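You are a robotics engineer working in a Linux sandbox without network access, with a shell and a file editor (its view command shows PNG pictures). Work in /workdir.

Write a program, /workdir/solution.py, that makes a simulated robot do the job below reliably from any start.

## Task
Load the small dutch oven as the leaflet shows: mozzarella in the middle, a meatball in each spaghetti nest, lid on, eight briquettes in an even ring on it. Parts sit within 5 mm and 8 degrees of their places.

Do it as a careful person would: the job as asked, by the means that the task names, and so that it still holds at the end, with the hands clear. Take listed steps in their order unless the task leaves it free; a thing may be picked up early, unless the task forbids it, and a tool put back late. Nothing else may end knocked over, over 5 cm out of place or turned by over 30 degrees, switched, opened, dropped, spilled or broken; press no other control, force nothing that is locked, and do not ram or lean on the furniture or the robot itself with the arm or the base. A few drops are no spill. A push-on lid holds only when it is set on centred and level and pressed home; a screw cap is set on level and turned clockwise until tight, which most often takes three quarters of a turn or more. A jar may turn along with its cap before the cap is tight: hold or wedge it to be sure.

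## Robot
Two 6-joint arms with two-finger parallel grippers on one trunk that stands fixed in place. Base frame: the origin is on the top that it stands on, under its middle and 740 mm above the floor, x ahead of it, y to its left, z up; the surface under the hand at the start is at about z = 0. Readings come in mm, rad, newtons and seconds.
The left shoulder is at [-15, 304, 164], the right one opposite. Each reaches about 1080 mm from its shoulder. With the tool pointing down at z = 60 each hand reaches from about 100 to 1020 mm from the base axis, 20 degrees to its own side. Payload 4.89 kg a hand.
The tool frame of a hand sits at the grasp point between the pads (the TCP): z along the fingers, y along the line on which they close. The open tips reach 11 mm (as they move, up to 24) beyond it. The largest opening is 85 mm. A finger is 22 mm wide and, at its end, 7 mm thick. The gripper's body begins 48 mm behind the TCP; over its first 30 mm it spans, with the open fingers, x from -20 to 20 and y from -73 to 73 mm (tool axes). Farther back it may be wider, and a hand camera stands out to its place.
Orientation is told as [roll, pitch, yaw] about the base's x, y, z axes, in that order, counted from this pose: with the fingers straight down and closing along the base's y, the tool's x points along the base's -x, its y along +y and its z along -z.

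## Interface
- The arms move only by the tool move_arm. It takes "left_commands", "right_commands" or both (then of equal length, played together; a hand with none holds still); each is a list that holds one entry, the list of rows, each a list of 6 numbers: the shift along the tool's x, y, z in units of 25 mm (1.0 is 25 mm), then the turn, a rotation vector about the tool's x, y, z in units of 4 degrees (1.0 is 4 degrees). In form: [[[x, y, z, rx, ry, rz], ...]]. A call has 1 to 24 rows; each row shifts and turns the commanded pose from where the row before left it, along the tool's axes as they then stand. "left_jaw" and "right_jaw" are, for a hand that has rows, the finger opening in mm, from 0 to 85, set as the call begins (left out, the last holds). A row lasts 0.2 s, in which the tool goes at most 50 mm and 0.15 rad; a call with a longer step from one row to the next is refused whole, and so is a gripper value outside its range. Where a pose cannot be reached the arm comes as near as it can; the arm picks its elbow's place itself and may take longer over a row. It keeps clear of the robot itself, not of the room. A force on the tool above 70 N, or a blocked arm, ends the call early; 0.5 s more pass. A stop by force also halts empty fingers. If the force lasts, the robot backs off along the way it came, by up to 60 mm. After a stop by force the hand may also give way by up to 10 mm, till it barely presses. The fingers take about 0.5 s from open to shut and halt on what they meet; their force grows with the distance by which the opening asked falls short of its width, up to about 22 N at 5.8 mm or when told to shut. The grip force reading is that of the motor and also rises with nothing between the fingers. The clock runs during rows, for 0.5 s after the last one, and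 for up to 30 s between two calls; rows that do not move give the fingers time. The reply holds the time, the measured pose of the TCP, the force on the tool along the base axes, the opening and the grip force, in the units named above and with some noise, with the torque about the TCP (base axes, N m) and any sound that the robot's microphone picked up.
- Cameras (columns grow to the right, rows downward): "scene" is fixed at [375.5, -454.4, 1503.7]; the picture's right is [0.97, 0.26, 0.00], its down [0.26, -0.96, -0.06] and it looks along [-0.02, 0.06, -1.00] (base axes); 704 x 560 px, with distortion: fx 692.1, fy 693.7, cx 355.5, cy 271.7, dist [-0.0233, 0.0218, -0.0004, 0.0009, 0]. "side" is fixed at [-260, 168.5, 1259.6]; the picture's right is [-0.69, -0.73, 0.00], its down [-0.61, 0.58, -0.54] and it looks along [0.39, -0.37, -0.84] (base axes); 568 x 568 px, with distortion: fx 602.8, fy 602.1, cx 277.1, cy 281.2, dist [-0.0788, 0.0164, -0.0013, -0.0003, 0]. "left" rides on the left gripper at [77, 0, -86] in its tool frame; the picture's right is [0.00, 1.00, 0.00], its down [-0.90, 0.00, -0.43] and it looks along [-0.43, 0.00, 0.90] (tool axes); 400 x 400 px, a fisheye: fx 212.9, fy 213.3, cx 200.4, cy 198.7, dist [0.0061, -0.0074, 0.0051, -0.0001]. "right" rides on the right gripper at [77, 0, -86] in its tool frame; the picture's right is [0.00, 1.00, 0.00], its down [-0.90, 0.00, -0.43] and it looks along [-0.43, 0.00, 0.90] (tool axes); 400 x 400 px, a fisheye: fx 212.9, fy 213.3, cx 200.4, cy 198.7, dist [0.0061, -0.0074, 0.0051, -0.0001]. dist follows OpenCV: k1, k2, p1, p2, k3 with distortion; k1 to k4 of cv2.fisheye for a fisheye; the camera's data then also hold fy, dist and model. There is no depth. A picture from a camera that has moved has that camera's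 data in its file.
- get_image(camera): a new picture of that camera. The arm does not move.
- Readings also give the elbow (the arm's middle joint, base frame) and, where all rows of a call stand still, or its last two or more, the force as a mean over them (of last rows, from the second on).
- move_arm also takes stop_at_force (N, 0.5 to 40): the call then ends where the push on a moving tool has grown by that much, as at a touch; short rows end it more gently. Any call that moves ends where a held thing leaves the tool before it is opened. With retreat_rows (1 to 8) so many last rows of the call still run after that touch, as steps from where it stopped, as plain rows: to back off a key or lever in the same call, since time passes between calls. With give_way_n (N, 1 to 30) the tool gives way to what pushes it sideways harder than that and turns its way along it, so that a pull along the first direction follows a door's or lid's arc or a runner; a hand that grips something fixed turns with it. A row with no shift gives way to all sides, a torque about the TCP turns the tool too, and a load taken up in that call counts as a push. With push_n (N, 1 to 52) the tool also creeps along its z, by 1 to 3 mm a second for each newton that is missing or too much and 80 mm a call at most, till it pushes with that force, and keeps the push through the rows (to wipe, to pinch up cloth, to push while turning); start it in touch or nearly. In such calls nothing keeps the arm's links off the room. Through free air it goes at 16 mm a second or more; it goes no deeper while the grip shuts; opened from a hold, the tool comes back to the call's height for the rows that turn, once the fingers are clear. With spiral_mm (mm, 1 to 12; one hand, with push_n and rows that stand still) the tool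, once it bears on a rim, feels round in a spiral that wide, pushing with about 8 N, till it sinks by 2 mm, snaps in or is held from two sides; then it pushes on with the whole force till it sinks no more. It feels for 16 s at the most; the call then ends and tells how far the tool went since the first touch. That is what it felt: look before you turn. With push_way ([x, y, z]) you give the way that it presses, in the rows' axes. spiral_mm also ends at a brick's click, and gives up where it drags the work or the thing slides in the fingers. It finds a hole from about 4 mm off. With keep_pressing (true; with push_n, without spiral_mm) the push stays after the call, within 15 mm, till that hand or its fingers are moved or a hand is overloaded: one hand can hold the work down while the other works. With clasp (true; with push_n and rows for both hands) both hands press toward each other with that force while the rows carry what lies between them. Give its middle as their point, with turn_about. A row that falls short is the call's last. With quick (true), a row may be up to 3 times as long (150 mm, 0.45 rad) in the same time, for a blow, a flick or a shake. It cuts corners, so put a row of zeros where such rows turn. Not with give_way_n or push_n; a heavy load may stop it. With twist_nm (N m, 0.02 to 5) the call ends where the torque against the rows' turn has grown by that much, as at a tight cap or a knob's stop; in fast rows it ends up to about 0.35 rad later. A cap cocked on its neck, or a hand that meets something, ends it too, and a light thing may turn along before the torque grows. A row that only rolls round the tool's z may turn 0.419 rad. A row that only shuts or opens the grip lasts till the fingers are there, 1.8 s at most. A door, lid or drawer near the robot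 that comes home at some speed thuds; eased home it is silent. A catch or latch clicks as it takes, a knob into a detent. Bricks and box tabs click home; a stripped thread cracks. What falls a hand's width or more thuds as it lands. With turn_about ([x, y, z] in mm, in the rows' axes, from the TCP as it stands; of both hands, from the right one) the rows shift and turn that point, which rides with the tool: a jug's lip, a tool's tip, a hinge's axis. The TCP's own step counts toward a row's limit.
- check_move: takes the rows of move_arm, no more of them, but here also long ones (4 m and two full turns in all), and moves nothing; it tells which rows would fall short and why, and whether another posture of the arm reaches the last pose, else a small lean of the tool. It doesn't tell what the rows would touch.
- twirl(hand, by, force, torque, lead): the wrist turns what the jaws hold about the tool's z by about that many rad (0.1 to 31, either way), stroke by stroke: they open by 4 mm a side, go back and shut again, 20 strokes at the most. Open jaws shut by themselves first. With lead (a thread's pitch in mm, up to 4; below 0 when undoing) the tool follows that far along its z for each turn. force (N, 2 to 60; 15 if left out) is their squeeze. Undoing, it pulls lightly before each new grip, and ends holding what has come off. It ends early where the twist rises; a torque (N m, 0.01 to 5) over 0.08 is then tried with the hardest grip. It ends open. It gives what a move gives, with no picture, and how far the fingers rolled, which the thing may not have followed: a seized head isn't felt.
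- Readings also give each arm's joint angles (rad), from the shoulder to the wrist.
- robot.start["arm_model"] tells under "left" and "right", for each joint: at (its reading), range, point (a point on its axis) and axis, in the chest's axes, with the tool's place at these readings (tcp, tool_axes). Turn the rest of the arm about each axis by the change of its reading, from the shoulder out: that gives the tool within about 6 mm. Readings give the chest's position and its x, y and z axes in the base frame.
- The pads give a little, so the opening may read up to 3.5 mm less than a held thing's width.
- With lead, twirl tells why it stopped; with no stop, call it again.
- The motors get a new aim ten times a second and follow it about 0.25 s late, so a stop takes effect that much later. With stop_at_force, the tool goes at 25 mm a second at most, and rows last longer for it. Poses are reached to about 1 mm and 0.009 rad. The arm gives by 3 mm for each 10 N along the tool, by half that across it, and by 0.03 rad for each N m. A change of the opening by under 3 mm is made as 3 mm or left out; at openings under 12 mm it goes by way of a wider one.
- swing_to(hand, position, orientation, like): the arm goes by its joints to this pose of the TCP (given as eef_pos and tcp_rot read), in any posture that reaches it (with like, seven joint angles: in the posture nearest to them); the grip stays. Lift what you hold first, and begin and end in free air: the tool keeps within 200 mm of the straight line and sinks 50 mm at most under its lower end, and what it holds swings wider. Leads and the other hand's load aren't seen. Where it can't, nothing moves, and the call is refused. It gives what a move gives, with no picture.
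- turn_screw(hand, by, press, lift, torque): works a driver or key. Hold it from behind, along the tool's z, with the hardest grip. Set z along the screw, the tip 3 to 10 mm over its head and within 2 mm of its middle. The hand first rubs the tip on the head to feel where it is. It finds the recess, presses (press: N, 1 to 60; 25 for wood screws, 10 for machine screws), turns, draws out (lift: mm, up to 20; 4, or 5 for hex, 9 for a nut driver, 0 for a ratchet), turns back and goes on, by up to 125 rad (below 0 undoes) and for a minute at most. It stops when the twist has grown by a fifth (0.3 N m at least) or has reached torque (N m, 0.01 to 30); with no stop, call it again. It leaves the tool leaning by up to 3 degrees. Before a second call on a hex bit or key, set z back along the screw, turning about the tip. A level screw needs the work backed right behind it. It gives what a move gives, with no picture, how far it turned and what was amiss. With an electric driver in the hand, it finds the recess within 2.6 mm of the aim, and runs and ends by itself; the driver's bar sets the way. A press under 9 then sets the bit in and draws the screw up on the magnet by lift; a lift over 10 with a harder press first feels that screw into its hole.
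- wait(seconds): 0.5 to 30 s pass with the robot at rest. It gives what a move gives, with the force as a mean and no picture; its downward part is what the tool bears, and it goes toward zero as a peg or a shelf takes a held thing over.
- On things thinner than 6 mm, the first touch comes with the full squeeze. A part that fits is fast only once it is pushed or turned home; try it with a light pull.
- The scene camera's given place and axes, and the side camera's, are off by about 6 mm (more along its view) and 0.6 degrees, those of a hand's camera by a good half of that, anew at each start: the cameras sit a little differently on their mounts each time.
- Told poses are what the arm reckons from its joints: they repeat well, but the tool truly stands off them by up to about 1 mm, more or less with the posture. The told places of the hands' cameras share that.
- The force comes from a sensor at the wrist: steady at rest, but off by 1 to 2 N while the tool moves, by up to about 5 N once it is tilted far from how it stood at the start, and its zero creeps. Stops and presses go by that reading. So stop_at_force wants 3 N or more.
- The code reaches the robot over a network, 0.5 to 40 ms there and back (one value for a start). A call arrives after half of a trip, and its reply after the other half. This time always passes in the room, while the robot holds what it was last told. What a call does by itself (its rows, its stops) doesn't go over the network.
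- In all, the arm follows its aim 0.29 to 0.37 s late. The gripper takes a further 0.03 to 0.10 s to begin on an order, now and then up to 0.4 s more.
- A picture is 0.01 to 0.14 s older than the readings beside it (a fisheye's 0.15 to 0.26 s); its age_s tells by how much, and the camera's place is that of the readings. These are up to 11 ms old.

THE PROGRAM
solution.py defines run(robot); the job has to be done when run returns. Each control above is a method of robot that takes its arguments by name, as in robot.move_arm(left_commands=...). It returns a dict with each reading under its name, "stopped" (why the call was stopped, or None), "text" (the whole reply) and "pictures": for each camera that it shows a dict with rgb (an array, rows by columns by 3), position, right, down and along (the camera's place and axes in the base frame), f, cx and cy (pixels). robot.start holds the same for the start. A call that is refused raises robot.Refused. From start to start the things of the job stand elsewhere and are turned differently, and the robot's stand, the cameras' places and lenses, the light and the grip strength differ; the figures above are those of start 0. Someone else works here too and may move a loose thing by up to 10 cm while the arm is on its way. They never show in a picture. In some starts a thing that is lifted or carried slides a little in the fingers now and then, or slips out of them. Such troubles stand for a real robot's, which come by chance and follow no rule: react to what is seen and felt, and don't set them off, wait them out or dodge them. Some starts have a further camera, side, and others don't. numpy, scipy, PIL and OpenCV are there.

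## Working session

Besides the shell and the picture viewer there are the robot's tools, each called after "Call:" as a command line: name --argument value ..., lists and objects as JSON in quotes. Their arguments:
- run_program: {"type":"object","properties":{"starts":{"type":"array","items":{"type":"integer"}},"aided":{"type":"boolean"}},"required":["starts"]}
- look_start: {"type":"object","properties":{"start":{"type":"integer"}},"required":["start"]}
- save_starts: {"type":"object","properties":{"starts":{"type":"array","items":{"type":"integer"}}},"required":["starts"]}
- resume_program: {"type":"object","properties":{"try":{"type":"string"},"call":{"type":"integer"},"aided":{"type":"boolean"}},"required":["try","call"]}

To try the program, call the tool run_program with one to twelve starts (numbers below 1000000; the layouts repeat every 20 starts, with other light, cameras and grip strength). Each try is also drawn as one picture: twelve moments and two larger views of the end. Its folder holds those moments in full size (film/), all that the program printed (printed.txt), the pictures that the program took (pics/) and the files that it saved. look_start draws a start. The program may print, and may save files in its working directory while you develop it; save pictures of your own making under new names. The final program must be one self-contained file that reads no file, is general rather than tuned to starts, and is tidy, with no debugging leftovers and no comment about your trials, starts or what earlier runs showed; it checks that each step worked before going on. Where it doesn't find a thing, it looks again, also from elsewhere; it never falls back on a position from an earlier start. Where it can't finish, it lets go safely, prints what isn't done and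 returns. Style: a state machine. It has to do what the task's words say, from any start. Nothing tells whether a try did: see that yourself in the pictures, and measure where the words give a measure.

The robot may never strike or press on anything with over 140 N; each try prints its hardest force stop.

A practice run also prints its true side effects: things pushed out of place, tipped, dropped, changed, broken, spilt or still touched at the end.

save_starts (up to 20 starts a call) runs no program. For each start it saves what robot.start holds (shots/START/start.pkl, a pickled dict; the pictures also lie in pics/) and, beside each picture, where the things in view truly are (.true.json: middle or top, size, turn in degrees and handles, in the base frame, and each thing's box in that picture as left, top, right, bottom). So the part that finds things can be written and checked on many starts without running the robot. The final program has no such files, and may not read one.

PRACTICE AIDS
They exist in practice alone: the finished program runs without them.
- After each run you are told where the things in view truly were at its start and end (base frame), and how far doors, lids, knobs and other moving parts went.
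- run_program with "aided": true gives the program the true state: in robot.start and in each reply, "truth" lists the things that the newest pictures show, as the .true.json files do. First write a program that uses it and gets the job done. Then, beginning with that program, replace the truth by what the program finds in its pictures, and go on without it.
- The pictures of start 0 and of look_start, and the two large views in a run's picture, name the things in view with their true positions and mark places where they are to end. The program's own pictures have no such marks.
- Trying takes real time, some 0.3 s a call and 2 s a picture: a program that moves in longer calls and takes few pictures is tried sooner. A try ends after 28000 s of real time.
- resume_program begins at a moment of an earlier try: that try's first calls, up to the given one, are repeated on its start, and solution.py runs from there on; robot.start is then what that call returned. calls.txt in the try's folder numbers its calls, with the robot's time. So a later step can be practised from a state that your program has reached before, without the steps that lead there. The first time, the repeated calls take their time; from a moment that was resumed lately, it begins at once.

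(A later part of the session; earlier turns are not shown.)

Call:
run_program --starts '[103,104,105,106,107,108,109,110,111,112,113,114]' --aided true

```text
start 103: the program ran to its end; ended at 836 s after 507 calls; force stops 0; side effects: none; picture: runs/036_start103/film.png
truly, at the start (base frame, mm): small oven lid middle [257.0, -683.0, 26.0], turned 159.0 degrees; mozzarella piece middle [177.0, -33.0, 15.0], turned 100.0 degrees; spaghetti nest middle [247.0, -29.0, 17.0], turned -80.0 degrees; frozen meatball middle [187.0, -92.0, 18.0], turned -80.0 degrees; spaghetti nest middle [261.0, -110.0, 17.0], turned -10.0 degrees; frozen meatball middle [197.0, -152.0, 18.0], turned 20.0 degrees; spaghetti nest middle [275.0, -191.0, 17.0], turned 60.0 degrees; frozen meatball middle [208.0, -211.0, 18.0], turned 120.0 degrees; quick-light briquette middle [399.0, -5.0, 17.0], turned -85.0 degrees; quick-light briquette middle [404.0, -73.0, 17.0], turned -81.0 degrees; quick-light briquette middle [409.0, -140.0, 17.0], turned -88.0 degrees; quick-light briquette middle [414.0, -208.0, 17.0], turned -90.0 degrees; quick-light briquette middle [467.0, 0.0, 17.0], turned -92.0 degrees; quick-light briquette middle [472.0, -68.0, 17.0], turned -92.0 degrees; quick-light briquette middle [477.0, -135.0, 17.0], turned -87.0 degrees; quick-light briquette middle [482.0, -203.0, 17.0], turned -92.0 degrees
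truly, at the end (base frame, mm): small oven lid middle [326.0, -399.0, 124.0], turned 90.0 degrees; mozzarella piece middle [325.0, -399.0, 44.0], turned 40.0 degrees; spaghetti nest middle [300.0, -444.0, 46.0], turned 145.0 degrees; frozen meatball middle [377.0, -399.0, 58.0], turned -140.0 degrees; spaghetti nest middle [300.0, -355.0, 46.0], turned -10.0 degrees; frozen meatball middle [298.0, -354.0, 58.0], turned -25.0 degrees; spaghetti nest middle [377.0, -399.0, 46.0], turned -29.0 degrees; frozen meatball middle [301.0, -445.0, 58.0], turned 89.0 degrees; quick-light briquette middle [397.0, -399.0, 123.0], turned -90.0 degrees; quick-light briquette middle [253.0, -398.0, 123.0], turned 91.0 degrees; quick-light briquette middle [276.0, -349.0, 123.0], turned 135.0 degrees; quick-light briquette middle [275.0, -449.0, 123.0], turned -45.0 degrees; quick-light briquette middle [376.0, -349.0, 123.0], turned -135.0 degrees; quick-light briquette middle [325.0, -471.0, 123.0], turned 0.0 degrees; quick-light briquette middle [325.0, -328.0, 123.0], turned -180.0 degrees; quick-light briquette middle [375.0, -451.0, 123.0], turned -135.0 degrees
The oven is loaded.
time 836 calls 507 pics 74 cpu 72 snags 0 retries {} repeats []

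start 104: the program ran to its end; ended at 1135 s after 727 calls; force stops 0; side effects: none; picture: runs/036_start104/film.png
truly, at the start (base frame, mm): small oven lid middle [316.0, -404.0, 26.0], turned -39.0 degrees; mozzarella piece middle [138.0, 273.0, 15.0], turned 114.0 degrees; spaghetti nest middle [205.0, 294.0, 17.0], turned -66.0 degrees; frozen meatball middle [162.0, 218.0, 18.0], turned -66.0 degrees; spaghetti nest middle [238.0, 219.0, 17.0], turned 4.0 degrees; frozen meatball middle [187.0, 163.0, 18.0], turned 34.0 degrees; spaghetti nest middle [272.0, 144.0, 17.0], turned 74.0 degrees; frozen meatball middle [211.0, 108.0, 18.0], turned 134.0 degrees; quick-light briquette middle [438.0, 321.0, 17.0], turned -91.0 degrees; quick-light briquette middle [436.0, 253.0, 17.0], turned -87.0 degrees; quick-light briquette middle [434.0, 185.0, 17.0], turned -94.0 degrees; quick-light briquette middle [431.0, 117.0, 17.0], turned -97.0 degrees; quick-light briquette middle [506.0, 318.0, 17.0], turned -99.0 degrees; quick-light briquette middle [504.0, 250.0, 17.0], turned -98.0 degrees; quick-light briquette middle [502.0, 182.0, 17.0], turned -93.0 degrees; quick-light briquette middle [499.0, 114.0, 17.0], turned -99.0 degrees
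truly, at the end (base frame, mm): small oven lid middle [325.0, -99.0, 124.0], turned 90.0 degrees; mozzarella piece middle [325.0, -100.0, 44.0], turned 114.0 degrees; spaghetti nest middle [300.0, -146.0, 46.0], turned 68.0 degrees; frozen meatball middle [301.0, -145.0, 58.0], turned -81.0 degrees; spaghetti nest middle [298.0, -57.0, 46.0], turned -10.0 degrees; frozen meatball middle [297.0, -57.0, 58.0], turned 50.0 degrees; spaghetti nest middle [378.0, -100.0, 46.0], turned 163.0 degrees; frozen meatball middle [379.0, -100.0, 58.0], turned 134.0 degrees; quick-light briquette middle [396.0, -103.0, 123.0], turned -92.0 degrees; quick-light briquette middle [375.0, -150.0, 123.0], turned 45.0 degrees; quick-light briquette middle [325.0, -172.0, 123.0], turned -90.0 degrees; quick-light briquette middle [273.0, -150.0, 123.0], turned 135.0 degrees; quick-light briquette middle [376.0, -50.0, 123.0], turned 44.0 degrees; quick-light briquette middle [324.0, -28.0, 123.0], turned 179.0 degrees; quick-light briquette middle [275.0, -49.0, 123.0], turned 45.0 degrees; quick-light briquette middle [253.0, -98.0, 123.0], turned 180.0 degrees
pick: the nest has stayed behind
The oven is loaded.
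time 1135 calls 727 pics 86 cpu 80 snags 2 retries {2: 3} repeats [2]

start 105: the program ran to its end; ended at 1058 s after 657 calls; force stops 0; side effects: none; picture: runs/036_start105/film.png
truly, at the start (base frame, mm): small oven lid middle [268.0, -320.0, 26.0], turned -87.0 degrees; mozzarella piece middle [220.0, 406.0, 15.0], turned 77.0 degrees; spaghetti nest middle [286.0, 382.0, 17.0], turned -103.0 degrees; frozen meatball middle [206.0, 347.0, 18.0], turned -103.0 degrees; spaghetti nest middle [267.0, 302.0, 17.0], turned -33.0 degrees; frozen meatball middle [192.0, 289.0, 18.0], turned -3.0 degrees; spaghetti nest middle [249.0, 222.0, 17.0], turned 37.0 degrees; frozen meatball middle [179.0, 230.0, 18.0], turned 97.0 degrees; quick-light briquette middle [441.0, 418.0, 17.0], turned -93.0 degrees; quick-light briquette middle [437.0, 351.0, 17.0], turned -88.0 degrees; quick-light briquette middle [432.0, 283.0, 17.0], turned -95.0 degrees; quick-light briquette middle [428.0, 215.0, 17.0], turned -98.0 degrees; quick-light briquette middle [509.0, 414.0, 17.0], turned -100.0 degrees; quick-light briquette middle [505.0, 346.0, 17.0], turned -100.0 degrees; quick-light briquette middle [500.0, 278.0, 17.0], turned -95.0 degrees; quick-light briquette middle [496.0, 211.0, 17.0], turned -100.0 degrees
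truly, at the end (base frame, mm): small oven lid middle [323.0, 0.0, 124.0], turned -90.0 degrees; mozzarella piece middle [324.0, 0.0, 44.0], turned 32.0 degrees; spaghetti nest middle [299.0, 46.0, 46.0], turned -148.0 degrees; frozen meatball middle [298.0, -42.0, 58.0], turned -60.0 degrees; spaghetti nest middle [378.0, 1.0, 46.0], turned -168.0 degrees; frozen meatball middle [299.0, 44.0, 58.0], turned -17.0 degrees; spaghetti nest middle [299.0, -43.0, 46.0], turned -157.0 degrees; quick-light briquette middle [326.0, 72.0, 123.0], turned 0.0 degrees; quick-light briquette middle [375.0, -50.0, 123.0], turned 45.0 degrees; quick-light briquette middle [326.0, -71.0, 123.0], turned 0.0 degrees; quick-light briquette middle [253.0, 0.0, 123.0], turned -90.0 degrees; quick-light briquette middle [375.0, 51.0, 123.0], turned -135.0 degrees; quick-light briquette middle [395.0, 0.0, 123.0], turned 180.0 degrees; quick-light briquette middle [274.0, 51.0, 123.0], turned 135.0 degrees; quick-light briquette middle [273.0, -50.0, 123.0], turned -135.0 degrees; grooved post middle [468.0, 636.0, 74.0], turned -90.0 degrees
pick: the nest has stayed behind
The oven is loaded.
time 1058 calls 657 pics 86 cpu 77 snags 2 retries {1: 2, 3: 2} repeats [2]

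start 106: the program ran to its end; ended at 912 s after 564 calls; force stops 0; side effects: none; picture: runs/036_start106/film.png
truly, at the start (base frame, mm): small oven lid middle [236.0, -814.0, 26.0], turned 116.0 degrees; mozzarella piece middle [167.0, -115.0, 15.0], turned 106.0 degrees; spaghetti nest middle [237.0, -104.0, 17.0], turned -74.0 degrees; frozen meatball middle [184.0, -173.0, 18.0], turned -74.0 degrees; spaghetti nest middle [259.0, -183.0, 17.0], turned -4.0 degrees; frozen meatball middle [200.0, -231.0, 18.0], turned 26.0 degrees; spaghetti nest middle [281.0, -262.0, 17.0], turned 66.0 degrees; frozen meatball middle [216.0, -288.0, 18.0], turned 126.0 degrees; quick-light briquette middle [418.0, -85.0, 17.0], turned -89.0 degrees; quick-light briquette middle [418.0, -153.0, 17.0], turned -85.0 degrees; quick-light briquette middle [418.0, -221.0, 17.0], turned -92.0 degrees; quick-light briquette middle [417.0, -289.0, 17.0], turned -95.0 degrees; quick-light briquette middle [486.0, -85.0, 17.0], turned -97.0 degrees; quick-light briquette middle [486.0, -153.0, 17.0], turned -96.0 degrees; quick-light briquette middle [486.0, -221.0, 17.0], turned -91.0 degrees; quick-light briquette middle [485.0, -289.0, 17.0], turned -97.0 degrees
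truly, at the end (base frame, mm): small oven lid middle [327.0, -500.0, 124.0], turned 90.0 degrees; mozzarella piece middle [326.0, -500.0, 44.0], turned 31.0 degrees; spaghetti nest middle [299.0, -545.0, 46.0], turned 31.0 degrees; frozen meatball middle [378.0, -499.0, 58.0], turned -150.0 degrees; spaghetti nest middle [299.0, -454.0, 46.0], turned -49.0 degrees; frozen meatball middle [298.0, -452.0, 58.0], turned -20.0 degrees; spaghetti nest middle [378.0, -499.0, 46.0], turned 22.0 degrees; frozen meatball middle [300.0, -544.0, 58.0], turned 67.0 degrees; quick-light briquette middle [398.0, -500.0, 123.0], turned -90.0 degrees; quick-light briquette middle [255.0, -500.0, 123.0], turned 90.0 degrees; quick-light briquette middle [378.0, -550.0, 123.0], turned 135.0 degrees; quick-light briquette middle [276.0, -550.0, 123.0], turned 136.0 degrees; quick-light briquette middle [376.0, -449.0, 123.0], turned 135.0 degrees; quick-light briquette middle [276.0, -450.0, 123.0], turned 45.0 degrees; quick-light briquette middle [326.0, -428.0, 123.0], turned 180.0 degrees; quick-light briquette middle [326.0, -570.0, 123.0], turned -180.0 degrees
The oven is loaded.
time 912 calls 564 pics 71 cpu 66 snags 0 retries {} repeats []

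start 107: the program ran to its end; ended at 1059 s after 626 calls; force stops 0; side effects: none; picture: runs/036_start107/film.png
truly, at the start (base frame, mm): small oven lid middle [261.0, -602.0, 26.0], turned 69.0 degrees; mozzarella piece middle [202.0, 62.0, 15.0], turned 105.0 degrees; spaghetti nest middle [272.0, 73.0, 17.0], turned -75.0 degrees; frozen meatball middle [217.0, 4.0, 18.0], turned -75.0 degrees; spaghetti nest middle [293.0, -7.0, 17.0], turned -5.0 degrees; frozen meatball middle [233.0, -54.0, 18.0], turned 25.0 degrees; spaghetti nest middle [314.0, -86.0, 17.0], turned 65.0 degrees; frozen meatball middle [248.0, -112.0, 18.0], turned 125.0 degrees; quick-light briquette middle [440.0, 92.0, 17.0], turned -76.0 degrees; quick-light briquette middle [455.0, 26.0, 17.0], turned -72.0 degrees; quick-light briquette middle [470.0, -40.0, 17.0], turned -79.0 degrees; quick-light briquette middle [485.0, -107.0, 17.0], turned -82.0 degrees; quick-light briquette middle [507.0, 107.0, 17.0], turned -84.0 degrees; quick-light briquette middle [522.0, 41.0, 17.0], turned -83.0 degrees; quick-light briquette middle [536.0, -25.0, 17.0], turned -78.0 degrees; quick-light briquette middle [551.0, -92.0, 17.0], turned -84.0 degrees
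truly, at the end (base frame, mm): small oven lid middle [326.0, -298.0, 124.0], turned 90.0 degrees; mozzarella piece middle [325.0, -300.0, 44.0], turned 45.0 degrees; spaghetti nest middle [302.0, -255.0, 46.0], turned 46.0 degrees; frozen meatball middle [301.0, -254.0, 58.0], turned 33.0 degrees; spaghetti nest middle [299.0, -345.0, 46.0], turned -52.0 degrees; frozen meatball middle [378.0, -298.0, 58.0], turned 30.0 degrees; spaghetti nest middle [379.0, -300.0, 46.0], turned -56.0 degrees; frozen meatball middle [301.0, -345.0, 57.0], turned -74.0 degrees; quick-light briquette middle [396.0, -300.0, 123.0], turned -180.0 degrees; quick-light briquette middle [274.0, -248.0, 123.0], turned 45.0 degrees; quick-light briquette middle [254.0, -300.0, 123.0], turned 90.0 degrees; quick-light briquette middle [274.0, -348.0, 123.0], turned -135.0 degrees; quick-light briquette middle [376.0, -248.0, 123.0], turned -135.0 degrees; quick-light briquette middle [325.0, -227.0, 123.0], turned 180.0 degrees; quick-light briquette middle [375.0, -348.0, 123.0], turned -135.0 degrees; quick-light briquette middle [326.0, -370.0, 123.0], turned -90.0 degrees
pick: the nest has stayed behind
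The oven is loaded.
time 1059 calls 626 pics 87 cpu 94 snags 1 retries {2: 2, 10: 2} repeats []

start 108: the program ran to its end; ended at 1045 s after 667 calls; force stops 0; side effects: none; picture: runs/036_start108/film.png
truly, at the start (base frame, mm): small oven lid middle [219.0, -809.0, 26.0], turned 97.0 degrees; mozzarella piece middle [231.0, -93.0, 15.0], turned 88.0 degrees; spaghetti nest middle [301.0, -104.0, 17.0], turned -92.0 degrees; frozen meatball middle [229.0, -153.0, 18.0], turned -92.0 degrees; spaghetti nest middle [298.0, -186.0, 17.0], turned -22.0 degrees; frozen meatball middle [227.0, -213.0, 18.0], turned 8.0 degrees; spaghetti nest middle [294.0, -268.0, 17.0], turned 48.0 degrees; frozen meatball middle [224.0, -273.0, 18.0], turned 108.0 degrees; quick-light briquette middle [496.0, -118.0, 17.0], turned -88.0 degrees; quick-light briquette middle [497.0, -186.0, 17.0], turned -84.0 degrees; quick-light briquette middle [498.0, -254.0, 17.0], turned -91.0 degrees; quick-light briquette middle [499.0, -322.0, 17.0], turned -94.0 degrees; quick-light briquette middle [564.0, -117.0, 17.0], turned -96.0 degrees; quick-light briquette middle [565.0, -185.0, 17.0], turned -95.0 degrees; quick-light briquette middle [566.0, -253.0, 17.0], turned -90.0 degrees; quick-light briquette middle [567.0, -321.0, 17.0], turned -96.0 degrees
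truly, at the end (base frame, mm): small oven lid middle [326.0, -499.0, 124.0], turned 90.0 degrees; mozzarella piece middle [326.0, -500.0, 44.0], turned 29.0 degrees; spaghetti nest middle [299.0, -454.0, 46.0], turned -96.0 degrees; frozen meatball middle [379.0, -498.0, 58.0], turned -169.0 degrees; spaghetti nest middle [378.0, -499.0, 46.0], turned -143.0 degrees; frozen meatball middle [298.0, -452.0, 58.0], turned -54.0 degrees; spaghetti nest middle [301.0, -545.0, 46.0], turned -10.0 degrees; frozen meatball middle [300.0, -545.0, 58.0], turned 48.0 degrees; quick-light briquette middle [254.0, -499.0, 123.0], turned -91.0 degrees; quick-light briquette middle [325.0, -429.0, 123.0], turned 0.0 degrees; quick-light briquette middle [273.0, -450.0, 123.0], turned -45.0 degrees; quick-light briquette middle [275.0, -550.0, 123.0], turned -135.0 degrees; quick-light briquette middle [375.0, -448.0, 123.0], turned 135.0 degrees; quick-light briquette middle [396.0, -499.0, 123.0], turned -90.0 degrees; quick-light briquette middle [378.0, -548.0, 123.0], turned 135.0 degrees; quick-light briquette middle [324.0, -570.0, 123.0], turned 180.0 degrees
pick: the nest has stayed behind
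pick: the nest isn't where it was
place: the nest met something above its place
The oven is loaded.
time 1044 calls 667 pics 93 cpu 88 snags 4 retries {1: 2, 2: 4} repeats [2]

start 109: the program ran to its end; ended at 882 s after 528 calls; force stops 0; side effects: none; picture: runs/036_start109/film.png
truly, at the start (base frame, mm): small oven lid middle [286.0, -590.0, 26.0], turned 145.0 degrees; mozzarella piece middle [113.0, 114.0, 15.0], turned 107.0 degrees; spaghetti nest middle [182.0, 126.0, 17.0], turned -73.0 degrees; frozen meatball middle [130.0, 56.0, 18.0], turned -73.0 degrees; spaghetti nest middle [206.0, 48.0, 17.0], turned -3.0 degrees; frozen meatball middle [148.0, -1.0, 18.0], turned 27.0 degrees; spaghetti nest middle [230.0, -31.0, 17.0], turned 67.0 degrees; frozen meatball middle [165.0, -59.0, 18.0], turned 127.0 degrees; quick-light briquette middle [357.0, 138.0, 17.0], turned -90.0 degrees; quick-light briquette middle [357.0, 70.0, 17.0], turned -85.0 degrees; quick-light briquette middle [356.0, 2.0, 17.0], turned -93.0 degrees; quick-light briquette middle [355.0, -66.0, 17.0], turned -95.0 degrees; quick-light briquette middle [425.0, 137.0, 17.0], turned -97.0 degrees; quick-light briquette middle [425.0, 69.0, 17.0], turned -97.0 degrees; quick-light briquette middle [424.0, 1.0, 17.0], turned -92.0 degrees; quick-light briquette middle [423.0, -67.0, 17.0], turned -97.0 degrees
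truly, at the end (base frame, mm): small oven lid middle [277.0, -250.0, 124.0], turned 90.0 degrees; mozzarella piece middle [277.0, -250.0, 44.0], turned 166.0 degrees; spaghetti nest middle [251.0, -296.0, 46.0], turned 17.0 degrees; frozen meatball middle [250.0, -296.0, 58.0], turned 2.0 degrees; spaghetti nest middle [249.0, -205.0, 46.0], turned 11.0 degrees; frozen meatball middle [329.0, -249.0, 57.0], turned -150.0 degrees; spaghetti nest middle [328.0, -251.0, 46.0], turned -38.0 degrees; frozen meatball middle [250.0, -206.0, 58.0], turned 96.0 degrees; quick-light briquette middle [347.0, -250.0, 123.0], turned -90.0 degrees; quick-light briquette middle [278.0, -322.0, 123.0], turned 179.0 degrees; quick-light briquette middle [225.0, -199.0, 123.0], turned -45.0 degrees; quick-light briquette middle [226.0, -300.0, 123.0], turned -45.0 degrees; quick-light briquette middle [326.0, -201.0, 123.0], turned -44.0 degrees; quick-light briquette middle [275.0, -179.0, 123.0], turned 180.0 degrees; quick-light briquette middle [326.0, -300.0, 123.0], turned 45.0 degrees; quick-light briquette middle [205.0, -250.0, 123.0], turned 90.0 degrees
pick: stopped in row 5 (right hand): the held thing left the tool; the commanded pose is now the measured one
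The oven is loaded.
time 882 calls 528 pics 77 cpu 86 snags 1 retries {4: 2} repeats []

start 110: the program ran to its end; ended at 820 s after 484 calls; force stops 0; side effects: none; picture: runs/036_start110/film.png
truly, at the start (base frame, mm): small oven lid middle [337.0, -319.0, 26.0], turned -71.0 degrees; mozzarella piece middle [233.0, 396.0, 15.0], turned 79.0 degrees; spaghetti nest middle [300.0, 375.0, 17.0], turned -101.0 degrees; frozen meatball middle [221.0, 338.0, 18.0], turned -101.0 degrees; spaghetti nest middle [284.0, 294.0, 17.0], turned -31.0 degrees; frozen meatball middle [210.0, 279.0, 18.0], turned -1.0 degrees; spaghetti nest middle [268.0, 214.0, 17.0], turned 39.0 degrees; frozen meatball middle [198.0, 220.0, 18.0], turned 99.0 degrees; quick-light briquette middle [407.0, 405.0, 17.0], turned -81.0 degrees; quick-light briquette middle [416.0, 337.0, 17.0], turned -77.0 degrees; quick-light briquette middle [426.0, 270.0, 17.0], turned -84.0 degrees; quick-light briquette middle [435.0, 203.0, 17.0], turned -87.0 degrees; quick-light briquette middle [474.0, 414.0, 17.0], turned -89.0 degrees; quick-light briquette middle [484.0, 347.0, 17.0], turned -88.0 degrees; quick-light briquette middle [493.0, 279.0, 17.0], turned -83.0 degrees; quick-light briquette middle [503.0, 212.0, 17.0], turned -89.0 degrees
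truly, at the end (base frame, mm): small oven lid middle [325.0, 0.0, 124.0], turned -90.0 degrees; mozzarella piece middle [325.0, 0.0, 44.0], turned 34.0 degrees; spaghetti nest middle [300.0, -44.0, 46.0], turned -27.0 degrees; frozen meatball middle [300.0, -44.0, 58.0], turned 33.0 degrees; spaghetti nest middle [300.0, 46.0, 46.0], turned -62.0 degrees; frozen meatball middle [300.0, 45.0, 58.0], turned -32.0 degrees; spaghetti nest middle [377.0, -1.0, 46.0], turned -96.0 degrees; quick-light briquette middle [398.0, 0.0, 123.0], turned -180.0 degrees; quick-light briquette middle [377.0, -50.0, 123.0], turned 135.0 degrees; quick-light briquette middle [255.0, 1.0, 123.0], turned -180.0 degrees; quick-light briquette middle [275.0, -50.0, 123.0], turned -136.0 degrees; quick-light briquette middle [376.0, 50.0, 123.0], turned -136.0 degrees; quick-light briquette middle [325.0, 71.0, 123.0], turned -180.0 degrees; quick-light briquette middle [275.0, 51.0, 123.0], turned -135.0 degrees; quick-light briquette middle [325.0, -71.0, 123.0], turned -90.0 degrees; grooved post middle [468.0, 636.0, 74.0], turned -90.0 degrees
The oven is loaded.
time 820 calls 484 pics 78 cpu 75 snags 0 retries {} repeats []

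start 111: the program ran to its end; ended at 767 s after 459 calls; force stops 0; side effects: none; picture: runs/036_start111/film.png
truly, at the start (base frame, mm): small oven lid middle [226.0, -663.0, 26.0], turned 171.0 degrees; mozzarella piece middle [182.0, 16.0, 15.0], turned 95.0 degrees; spaghetti nest middle [252.0, 14.0, 17.0], turned -85.0 degrees; frozen meatball middle [187.0, -44.0, 18.0], turned -85.0 degrees; spaghetti nest middle [260.0, -68.0, 17.0], turned -15.0 degrees; frozen meatball middle [193.0, -104.0, 18.0], turned 15.0 degrees; spaghetti nest middle [267.0, -149.0, 17.0], turned 55.0 degrees; frozen meatball middle [198.0, -164.0, 18.0], turned 115.0 degrees; quick-light briquette middle [482.0, 57.0, 17.0], turned -103.0 degrees; quick-light briquette middle [466.0, -9.0, 17.0], turned -98.0 degrees; quick-light briquette middle [450.0, -75.0, 17.0], turned -105.0 degrees; quick-light briquette middle [434.0, -141.0, 17.0], turned -108.0 degrees; quick-light briquette middle [548.0, 41.0, 17.0], turned -110.0 degrees; quick-light briquette middle [532.0, -25.0, 17.0], turned -109.0 degrees; quick-light briquette middle [516.0, -91.0, 17.0], turned -104.0 degrees; quick-light briquette middle [501.0, -157.0, 17.0], turned -110.0 degrees
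truly, at the end (base frame, mm): small oven lid middle [325.0, -348.0, 124.0], turned 90.0 degrees; mozzarella piece middle [324.0, -350.0, 44.0], turned 50.0 degrees; spaghetti nest middle [298.0, -393.0, 46.0], turned 155.0 degrees; frozen meatball middle [376.0, -347.0, 58.0], turned -143.0 degrees; spaghetti nest middle [297.0, -305.0, 46.0], turned -15.0 degrees; frozen meatball middle [297.0, -304.0, 58.0], turned -18.0 degrees; spaghetti nest middle [376.0, -348.0, 46.0], turned -34.0 degrees; frozen meatball middle [299.0, -392.0, 58.0], turned 101.0 degrees; quick-light briquette middle [396.0, -348.0, 123.0], turned -90.0 degrees; quick-light briquette middle [376.0, -400.0, 123.0], turned -135.0 degrees; quick-light briquette middle [253.0, -346.0, 123.0], turned 0.0 degrees; quick-light briquette middle [274.0, -397.0, 123.0], turned -45.0 degrees; quick-light briquette middle [375.0, -298.0, 123.0], turned 135.0 degrees; quick-light briquette middle [326.0, -276.0, 123.0], turned -180.0 degrees; quick-light briquette middle [325.0, -419.0, 123.0], turned 90.0 degrees; quick-light briquette middle [275.0, -297.0, 123.0], turned -45.0 degrees
The oven is loaded.
time 767 calls 459 pics 75 cpu 69 snags 0 retries {} repeats []

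start 112: the program ran to its end; ended at 845 s after 520 calls; force stops 0; side effects: none; picture: runs/036_start112/film.png
truly, at the start (base frame, mm): small oven lid middle [203.0, -803.0, 26.0], turned 158.0 degrees; mozzarella piece middle [168.0, -136.0, 15.0], turned 91.0 degrees; spaghetti nest middle [238.0, -142.0, 17.0], turned -89.0 degrees; frozen meatball middle [168.0, -195.0, 18.0], turned -89.0 degrees; spaghetti nest middle [239.0, -224.0, 17.0], turned -19.0 degrees; frozen meatball middle [169.0, -256.0, 18.0], turned 11.0 degrees; spaghetti nest middle [240.0, -306.0, 17.0], turned 51.0 degrees; frozen meatball middle [170.0, -315.0, 18.0], turned 111.0 degrees; quick-light briquette middle [415.0, -89.0, 17.0], turned -92.0 degrees; quick-light briquette middle [411.0, -156.0, 17.0], turned -88.0 degrees; quick-light briquette middle [407.0, -224.0, 17.0], turned -95.0 degrees; quick-light briquette middle [404.0, -292.0, 17.0], turned -98.0 degrees; quick-light briquette middle [483.0, -92.0, 17.0], turned -100.0 degrees; quick-light briquette middle [479.0, -160.0, 17.0], turned -99.0 degrees; quick-light briquette middle [475.0, -228.0, 17.0], turned -94.0 degrees; quick-light briquette middle [472.0, -296.0, 17.0], turned -100.0 degrees
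truly, at the end (base frame, mm): small oven lid middle [326.0, -499.0, 124.0], turned -90.0 degrees; mozzarella piece middle [325.0, -501.0, 44.0], turned 30.0 degrees; spaghetti nest middle [301.0, -544.0, 46.0], turned 122.0 degrees; frozen meatball middle [377.0, -499.0, 58.0], turned -164.0 degrees; spaghetti nest middle [377.0, -499.0, 46.0], turned -66.0 degrees; frozen meatball middle [298.0, -454.0, 58.0], turned -50.0 degrees; spaghetti nest middle [300.0, -454.0, 46.0], turned -55.0 degrees; frozen meatball middle [301.0, -545.0, 58.0], turned 52.0 degrees; quick-light briquette middle [397.0, -500.0, 123.0], turned -91.0 degrees; quick-light briquette middle [377.0, -549.0, 123.0], turned -135.0 degrees; quick-light briquette middle [326.0, -570.0, 123.0], turned -180.0 degrees; quick-light briquette middle [275.0, -550.0, 123.0], turned -135.0 degrees; quick-light briquette middle [376.0, -449.0, 123.0], turned 135.0 degrees; quick-light briquette middle [325.0, -428.0, 123.0], turned -179.0 degrees; quick-light briquette middle [277.0, -449.0, 123.0], turned 46.0 degrees; quick-light briquette middle [255.0, -501.0, 123.0], turned -91.0 degrees
The oven is loaded.
time 845 calls 520 pics 70 cpu 60 snags 0 retries {} repeats []

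start 113: the program ran to its end; ended at 821 s after 497 calls; force stops 0; side effects: none; picture: runs/036_start113/film.png
truly, at the start (base frame, mm): small oven lid middle [347.0, -392.0, 26.0], turned 15.0 degrees; mozzarella piece middle [175.0, 284.0, 15.0], turned 80.0 degrees; spaghetti nest middle [243.0, 263.0, 17.0], turned -100.0 degrees; frozen meatball middle [164.0, 225.0, 18.0], turned -100.0 degrees; spaghetti nest middle [228.0, 183.0, 17.0], turned -30.0 degrees; frozen meatball middle [154.0, 166.0, 18.0], turned 0.0 degrees; spaghetti nest middle [213.0, 102.0, 17.0], turned 40.0 degrees; frozen meatball middle [143.0, 107.0, 18.0], turned 100.0 degrees; quick-light briquette middle [463.0, 310.0, 17.0], turned -97.0 degrees; quick-light briquette middle [454.0, 242.0, 17.0], turned -93.0 degrees; quick-light briquette middle [444.0, 175.0, 17.0], turned -100.0 degrees; quick-light briquette middle [434.0, 108.0, 17.0], turned -103.0 degrees; quick-light briquette middle [531.0, 300.0, 17.0], turned -105.0 degrees; quick-light briquette middle [521.0, 233.0, 17.0], turned -104.0 degrees; quick-light briquette middle [511.0, 166.0, 17.0], turned -99.0 degrees; quick-light briquette middle [502.0, 98.0, 17.0], turned -105.0 degrees
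truly, at the end (base frame, mm): small oven lid middle [324.0, -98.0, 124.0], turned 90.0 degrees; mozzarella piece middle [326.0, -100.0, 44.0], turned 64.0 degrees; spaghetti nest middle [299.0, -144.0, 46.0], turned 5.0 degrees; frozen meatball middle [300.0, -145.0, 58.0], turned -115.0 degrees; spaghetti nest middle [298.0, -55.0, 46.0], turned -76.0 degrees; frozen meatball middle [298.0, -55.0, 58.0], turned -15.0 degrees; spaghetti nest middle [378.0, -100.0, 46.0], turned 100.0 degrees; frozen meatball middle [378.0, -101.0, 58.0], turned 100.0 degrees; quick-light briquette middle [396.0, -98.0, 123.0], turned 0.0 degrees; quick-light briquette middle [375.0, -149.0, 123.0], turned 45.0 degrees; quick-light briquette middle [324.0, -170.0, 123.0], turned -180.0 degrees; quick-light briquette middle [276.0, -148.0, 123.0], turned -134.0 degrees; quick-light briquette middle [375.0, -47.0, 123.0], turned 45.0 degrees; quick-light briquette middle [324.0, -27.0, 123.0], turned -179.0 degrees; quick-light briquette middle [273.0, -48.0, 123.0], turned -135.0 degrees; quick-light briquette middle [252.0, -99.0, 123.0], turned 0.0 degrees
The oven is loaded.
time 821 calls 497 pics 75 cpu 70 snags 0 retries {} repeats []

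start 114: the program ran to its end; ended at 839 s after 512 calls; force stops 0; side effects: none; picture: runs/036_start114/film.png
truly, at the start (base frame, mm): small oven lid middle [236.0, -800.0, 26.0], turned 38.0 degrees; mozzarella piece middle [144.0, -148.0, 15.0], turned 120.0 degrees; spaghetti nest middle [209.0, -120.0, 17.0], turned -60.0 degrees; frozen meatball middle [173.0, -200.0, 18.0], turned -60.0 degrees; spaghetti nest middle [249.0, -192.0, 17.0], turned 10.0 degrees; frozen meatball middle [203.0, -252.0, 18.0], turned 40.0 degrees; spaghetti nest middle [289.0, -263.0, 17.0], turned 80.0 degrees; frozen meatball middle [233.0, -304.0, 18.0], turned 140.0 degrees; quick-light briquette middle [465.0, -102.0, 17.0], turned -94.0 degrees; quick-light briquette middle [459.0, -170.0, 17.0], turned -90.0 degrees; quick-light briquette middle [453.0, -237.0, 17.0], turned -97.0 degrees; quick-light briquette middle [447.0, -305.0, 17.0], turned -100.0 degrees; quick-light briquette middle [533.0, -108.0, 17.0], turned -102.0 degrees; quick-light briquette middle [527.0, -176.0, 17.0], turned -101.0 degrees; quick-light briquette middle [521.0, -243.0, 17.0], turned -96.0 degrees; quick-light briquette middle [515.0, -311.0, 17.0], turned -102.0 degrees
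truly, at the end (base frame, mm): small oven lid middle [326.0, -500.0, 124.0], turned 90.0 degrees; mozzarella piece middle [323.0, -499.0, 44.0], turned 30.0 degrees; spaghetti nest middle [299.0, -543.0, 46.0], turned 31.0 degrees; frozen meatball middle [377.0, -497.0, 58.0], turned -135.0 degrees; spaghetti nest middle [299.0, -455.0, 46.0], turned -36.0 degrees; frozen meatball middle [297.0, -454.0, 58.0], turned -17.0 degrees; spaghetti nest middle [376.0, -498.0, 46.0], turned 21.0 degrees; frozen meatball middle [300.0, -543.0, 58.0], turned 79.0 degrees; quick-light briquette middle [254.0, -500.0, 123.0], turned -90.0 degrees; quick-light briquette middle [397.0, -501.0, 123.0], turned -90.0 degrees; quick-light briquette middle [376.0, -550.0, 123.0], turned -135.0 degrees; quick-light briquette middle [274.0, -550.0, 123.0], turned 45.0 degrees; quick-light briquette middle [275.0, -450.0, 123.0], turned 45.0 degrees; quick-light briquette middle [375.0, -448.0, 123.0], turned 135.0 degrees; quick-light briquette middle [323.0, -428.0, 123.0], turned -180.0 degrees; quick-light briquette middle [326.0, -570.0, 123.0], turned 90.0 degrees
The oven is loaded.
time 839 calls 512 pics 70 cpu 57 snags 0 retries {} repeats []
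```

```bash
cd /workdir/dev; python3 score.py ../runs/036_start*; grep -v "jaw\|squeeze" ../runs/036_start108/trace.txt | awk '/APPROACH.*nest/{f=1} /APPROACH.*meatball/{f=0} f' | cut -c1-160
```

```text
036_start103 | 1.0 | 1.0 1.2 1.7 | 1.0 1.1 2.2 | 1.4 | 1.5 2.1 0.3 1.5 0.7 0.7 1.2 0.8 | tilt [0, 0, 0]
036_start104 | 0.0 | 0.7 2.4 1.3 | 1.7 2.9 2.2 | 1.0 | 1.6 2.1 0.7 0.7 0.6 1.2 3.0 0.7 | tilt [0, 0, 0]
036_start105 | 1.0 | 1.2 0.7 2.3 | 1.0 1.3 3.4 | 2.0 | 1.6 0.7 1.0 0.8 0.6 1.2 1.3 0.7 | tilt [0, 0, 0]
036_start106 | 1.0 | 1.2 0.7 0.3 | 1.2 2.8 1.7 | 2.0 | 1.5 1.3 1.6 1.5 2.6 1.2 1.7 0.8 | tilt [0, 0, 0]
036_start107 | 0.0 | 1.7 3.2 0.3 | 2.1 2.3 2.2 | 2.2 | 2.5 0.3 1.6 1.7 2.5 1.7 0.3 1.7 | tilt [0, 0, 155]
036_start108 | 1.0 | 1.2 0.7 2.2 | 2.6 2.8 1.2 | 1.4 | 0.6 1.0 1.6 1.6 3.5 0.3 1.0 1.6 | tilt [0, 0, 0]
036_start109 | 2.0 | 1.2 0.3 2.3 | 2.0 1.7 1.3 | 2.0 | 1.5 1.3 3.1 0.7 0.7 0.3 0.7 1.5 | tilt [113, 0, 0]
036_start110 | 0.0 | 1.0 1.3 1.7 | 1.0 1.2 1.7 | 0.0 | 0.6 1.6 0.3 0.7 1.6 0.3 1.7 0.7 | tilt [0, 0, 0]
036_start111 | 1.0 | 2.4 1.9 2.4 | 3.3 2.0 3.3 | 2.0 | 3.5 4.1 2.3 2.6 0.7 2.9 2.0 1.6 | tilt [0, 0, 0]
036_start112 | 1.0 | 1.0 1.3 2.5 | 1.0 1.1 2.2 | 1.4 | 0.6 1.6 1.6 2.5 2.1 0.7 0.7 0.8 | tilt [0, 0, 0]
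036_start113 | 1.0 | 0.7 0.9 1.3 | 1.2 0.9 1.2 | 2.2 | 2.8 2.0 1.6 2.2 1.5 2.0 2.0 2.6 | tilt [0, 0, 0]
036_start114 | 2.2 | 2.4 0.3 2.3 | 3.0 2.0 2.6 | 1.0 | 0.7 0.3 1.6 0.6 0.7 2.1 1.2 1.6 | tilt [0, 0, 0]
meatball off nominal [1.9 3.  3.3 3.4] off nest [1.4 2.2 2.2 2.2]
APPROACH t=79 call=48 right nest
    pic 9 call 51 right [ 278.2 -214.2   95.9] [105.   13.2]
   thing [ 295.2 -268.5    4. ] q1.00 err [ 1.2 -0.5  0. ]
PICK t=85 call=51 right nest
    pic 10 call 55 right [ 297.2 -267.3   69.6] [30.   6.8]
      56 rows 4 [ 296.2 -266.8   57.8] F [0.9 0.  0.4] w 63.4 g 0.0  
      57 rows 10 [ 296.8 -267.9   35.1] F [0.4 0.  0.4] w 63.4 g 0.0  
    pic 11 call 102 right [ 296.1 -268.1   70.3] [30.   7.4]
   in hand [-4.5  1.3 34.7] tilt 0 
   SNAG the nest has stayed behind
   thing [ 295.3 -268.5    4.1] q1.00 err [ 1.3 -0.5  0.1]
RECOVER t=148 call=102 right nest
    pic 12 call 109 right [ 345.2 -240.8  229.1] [30.1 13. ]
   known {'lid': 1, 'briq': 7, 'mozz': 1, 'nest': 3, 'meat': 3}
INSPECT t=156 call=109 right nest
    pic 13 call 112 right [ 379.1 -515.   146.7] [-15.2  13.3]
    pic 14 call 115 right [ 433.2 -500.2  120.6] [ 0.  12.8]
   oven [ 325.4 -500.5    0. ] 0.1 shift [-0.1 -0.3] done 1 cpu 0.6
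      mozz off goal [ 0.7 -0.2  0. ]  q1.00 err [ 0.1 -0.7  0.4] 
APPROACH t=163 call=115 right nest
    pic 15 call 119 right [ 248.4 -159.7   96.5] [150.   12.9]
   thing [ 298.2 -186.4    4. ] q1.00 err [ 0.2 -0.4  0. ]
PICK t=172 call=119 right nest
    pic 16 call 123 right [ 298.7 -186.7   70.2] [120.1   0.1]
      124 rows 4 [ 298.6 -185.7   56.5] F [0.1 0.3 0.1] w 63.4 g 0.0  
      125 rows 10 [ 298.5 -186.2   35. ] F [0.1 0.1 0. ] w 63.4 g 0.1  
   thing [ 298.3 -186.4    3.7] q1.00 err [ 0.3 -0.4 -0.3]
PLACE t=203 call=144 right nest
    pic 17 call 148 right [ 376.7 -500.6  160.9] [-0.  -0.2]
   in hand [-1.2  0.7 -0.5] tilt 1 
      149 rows 18 [ 378.  -499.9   78.2] F [0.3 0.1 0.1] w 52.8 g 0.1  
      150 rows 15 [ 377.8 -499.7   64.3] F [-0.1 -0.2 -0.2] w 52.8 g 1.5  
INSPECT t=223 call=153 right nest
    pic 18 call 156 right [ 379.1 -515.1  147.3] [-14.7  13. ]
   oven [ 325.6 -500.5    0. ] 0.1 shift [-0.1 -0.3] done 2 cpu 0.4
      mozz off goal [ 0.8 -0.3  0. ]  q1.00 err [ 0.4 -0.8  0.4] 
      nest off goal [0.6 0.4 0. ]  q1.00 err [ 0.5 -1.1  0.4] 
APPROACH t=225 call=156 right nest
    pic 19 call 160 right [ 247.3 -104.5   97.7] [179.6  12.8]
   thing [ 302.  -104.3    4. ] q1.00 err [ 1.  -0.3  0. ]
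PICK t=235 call=160 right nest
    pic 20 call 164 right [ 303.6 -107.2   70. ] [120.1 -14.1]
   SNAG the nest isn't where it was
   thing [ 302.  -104.3    4. ] q1.00 err [31.   1.7  0. ]
RECOVER t=240 call=164 right nest
INSPECT t=246 call=168 right nest
    pic 21 call 171 right [ 324.7 -444.3  145.9] [90.1 13. ]
    pic 22 call 174 right [ 347.8 -483.   119.5] [-30.2  13.3]
   oven [ 325.1 -500.     0. ] 0.1 shift [-0.1 -0.3] done 2 cpu 0.7
      mozz off goal [ 1.2 -0.2  0. ]  q1.00 err [ 0.3 -0.2  0.4] 
      nest off goal [1.1 0.6 0. ]  q1.00 err [ 0.4 -0.3  0.4] 
APPROACH t=255 call=174 right nest
    pic 23 call 177 right [349.6 -76.4  94.4] [29.9 13.3]
APPROACH t=263 call=177 right nest
    pic 24 call 180 right [325.7 -93.1  95.6] [15.2 12.9]
   thing [ 272.2 -107.5    4. ] q1.00 err [ 1.2 -1.5  0. ]
PICK t=267 call=180 right nest
    pic 25 call 184 right [ 276.9 -106.4   70.2] [14.8 20.7]
      185 rows 4 [ 277.3 -106.    55.8] F [1.5 0.1 0.8] w 63.4 g 0.1  
      186 rows 10 [ 276.5 -105.9   33. ] F [ 1.2 -0.1  0.7] w 63.4 g 0.2  
    pic 26 call 221 right [ 275.8 -106.4   68.4] [14.8 21.2]
   in hand [-14.4   1.5  30.8] tilt 0 
   SNAG the nest has stayed behind
   thing [ 272.  -107.4    3.5] q1.00 err [-1.  -1.4 -0.5]
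RECOVER t=316 call=221 right nest
    pic 27 call 228 right [329.7 -91.4 229.4] [15.1 12.9]
   known {'lid': 1, 'briq': 8, 'mozz': 1, 'nest': 3, 'meat': 3}
INSPECT t=324 call=228 right nest
    pic 28 call 231 right [ 363.8 -539.7  145.9] [-45.1  13.3]
    pic 29 call 234 right [ 338.5 -495.   119.9] [-45.  13.]
   oven [ 325.2 -500.7    0. ] 0.1 shift [-0.1 -0.3] done 2 cpu 0.7
      mozz off goal [ 0.7 -0.1  0. ]  q1.00 err [-0.1 -0.8  0.4] 
      nest off goal [0.7 0.7 0. ]  q1.00 err [ 0.2 -0.9  0.4] 
APPROACH t=332 call=234 right nest
    pic 30 call 238 right [218.7 -92.1  95.5] [164.9  13.4]
   thing [ 274.3 -106.     4. ] q1.00 err [1.3 0.  0. ]
PICK t=344 call=238 right nest
    pic 31 call 242 right [ 275.6 -108.8   69.7] [105.4 -14.3]
      243 rows 4 [ 275.1 -108.    56.2] F [-0.5  0.8  0.9] w 63.4 g 0.1  
      244 rows 10 [ 275.4 -109.    35.3] F [-0.2  0.9  0.7] w 63.4 g 0.0  
   thing [ 274.3 -106.     3.8] q1.00 err [ 1.3  0.  -0.2]
PLACE t=406 call=288 right nest
    pic 32 call 292 right [ 299.2 -458.4  161.6] [105.  -13.9]
   in hand [21.6  6.4 95.2] tilt 0 
      293 rows 19 [ 299.6 -459.1   80.8] F [-0.2  0.4  1.6] w 50.6 g 0.0 stopped in row 19 (right hand): the force on the tool changed by as mu 
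      294 rows 18 [ 299.6 -459.3   80.9] F [0.1 0.6 1.5] w 50.6 g 0.3 stopped in row 3 (right hand): the force on the tool changed by as muc 
   SNAG the nest met something above its place
RECOVER t=418 call=294 right nest
PLACE t=421 call=296 right nest
    pic 33 call 299 right [ 300.  -189.2   69.9] [120. -14.]
   in hand [74.9 44.3 17.6] tilt 0 
      300 rows 6 [ 300.1 -188.6   46.1] F [0.2 0.7 0.8] w 50.6 g 0.1  
      301 rows 13 [ 300.4 -189.9   33.6] F [0.  0.8 1.1] w 50.6 g 0.0  
INSPECT t=436 call=304 right nest
    pic 34 call 307 right [ 326.2 -445.   146.4] [90.4 12.8]
    pic 35 call 310 right [ 346.6 -482.4  120. ] [-30.1  13. ]
   oven [ 324.8 -500.1    0. ] 0.1 shift [-0.1 -0.3] done 2 cpu 0.8
      mozz off goal [ 1.3 -0.3  0. ]  q1.00 err [ 0.1 -0.4  0.4] 
      nest off goal [1.2 0.6 0. ]  q1.00 err [ 0.3 -0.4  0.4] 
      nest off goal [-6.  -0.9  0. ]  q1.00 err [ 0.6 -0.8  0.4] 
APPROACH t=445 call=310 right nest
    pic 36 call 313 right [ 307.1 -401.9  125.5] [74.6 13. ]
   thing [ 292.5 -455.5   33.4] q1.00 err [ 0.5 -0.5  0.4]
PICK t=451 call=313 right nest
    pic 37 call 318 right [ 295.8 -458.8   99.1] [-44.9  20.9]
      319 rows 4 [ 295.9 -458.5   86.5] F [0.3 1.  1.6] w 63.4 g 0.1  
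      320 rows 10 [ 295.9 -458.7   63.8] F [0.4 1.  1.6] w 63.4 g 0.0  
   thing [ 292.2 -455.7   33.7] q1.00 err [ 0.2 -0.7  0.7]
PLACE t=487 call=339 right nest
    pic 38 call 342 right [ 301.8 -458.1  159.3] [-44.9  20.8]
   in hand [0.5 0.3 1.1] tilt 1 
      343 rows 18 [ 302.5 -458.    75.8] F [0.4 1.5 0.9] w 52.8 g 1.7  
      344 rows 14 [ 302.7 -458.    63.7] F [0.5 1.4 2.9] w 52.8 g 1.0  
INSPECT t=502 call=347 right nest
    pic 39 call 350 right [ 364.6 -539.5  147. ] [-45.1  13. ]
   oven [ 325.4 -500.6    0. ] 0.1 shift [-0.1 -0.3] done 3 cpu 0.5
      mozz off goal [ 0.6 -0.1  0. ]  q1.00 err [ 0.  -0.7  0.4] 
      nest off goal [-0.1  0.5  0. ]  q0.97 err [ 0.1 -0.9  0.4] 
      nest off goal [0.8 0.6 0. ]  q1.00 err [ 0.5 -0.9  0.4] 
APPROACH t=504 call=350 right nest
    pic 40 call 354 right [ 283.7 -133.6   95.5] [105.1  13.2]
APPROACH t=513 call=354 right nest
    pic 41 call 357 right [ 281.2 -215.    95.1] [105.1  12.9]
   thing [ 295.1 -269.2    4. ] q1.00 err [ 1.1 -1.2  0. ]
PICK t=516 call=357 right nest
    pic 42 call 361 right [ 293.8 -264.7   69.8] [104.7  21.1]
      362 rows 4 [ 293.2 -264.4   55.2] F [ 0.3 -1.4 -1. ] w 63.4 g 0.0  
      363 rows 10 [ 294.4 -264.5   34.7] F [ 0.7 -1.1 -1.1] w 63.4 g 0.1  
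   thing [ 295.1 -269.3    3.5] q1.00 err [ 1.1 -1.3 -0.5]
PLACE t=547 call=382 right nest
    pic 43 call 385 right [ 302.6 -542.   160.5] [45.2 20.8]
   in hand [-1.1 -0.3  0.6] tilt 0 
      386 rows 18 [ 302.6 -542.    74.2] F [ 1.4 -0.8 -0.1] w 52.8 g 0.7  
      387 rows 12 [ 303.2 -541.9   63.9] F [ 1.  -0.2  0.2] w 52.8 g 1.2  
INSPECT t=566 call=390 right nest
    pic 44 call 393 right [ 353.6 -452.1  146.9] [60.3 13. ]
   oven [ 325.5 -500.3    0. ] 0.1 shift [ 0.4 -0.6] done 4 cpu 0.6
      mozz off goal [ 1.1 -0.6  0. ]  q1.00 err [ 0.5 -0.9  0.4] 
      nest off goal [1.9 0.4 0. ]  q1.00 err [ 0.3 -0.2  0.4] 
      nest off goal [1.1 0.4 0. ]  q1.00 err [ 0.8 -0.7  0.4] 
      nest off goal [0.4 0.3 0. ]  q0.92 err [ 0.6 -0.7  0.4] 
```

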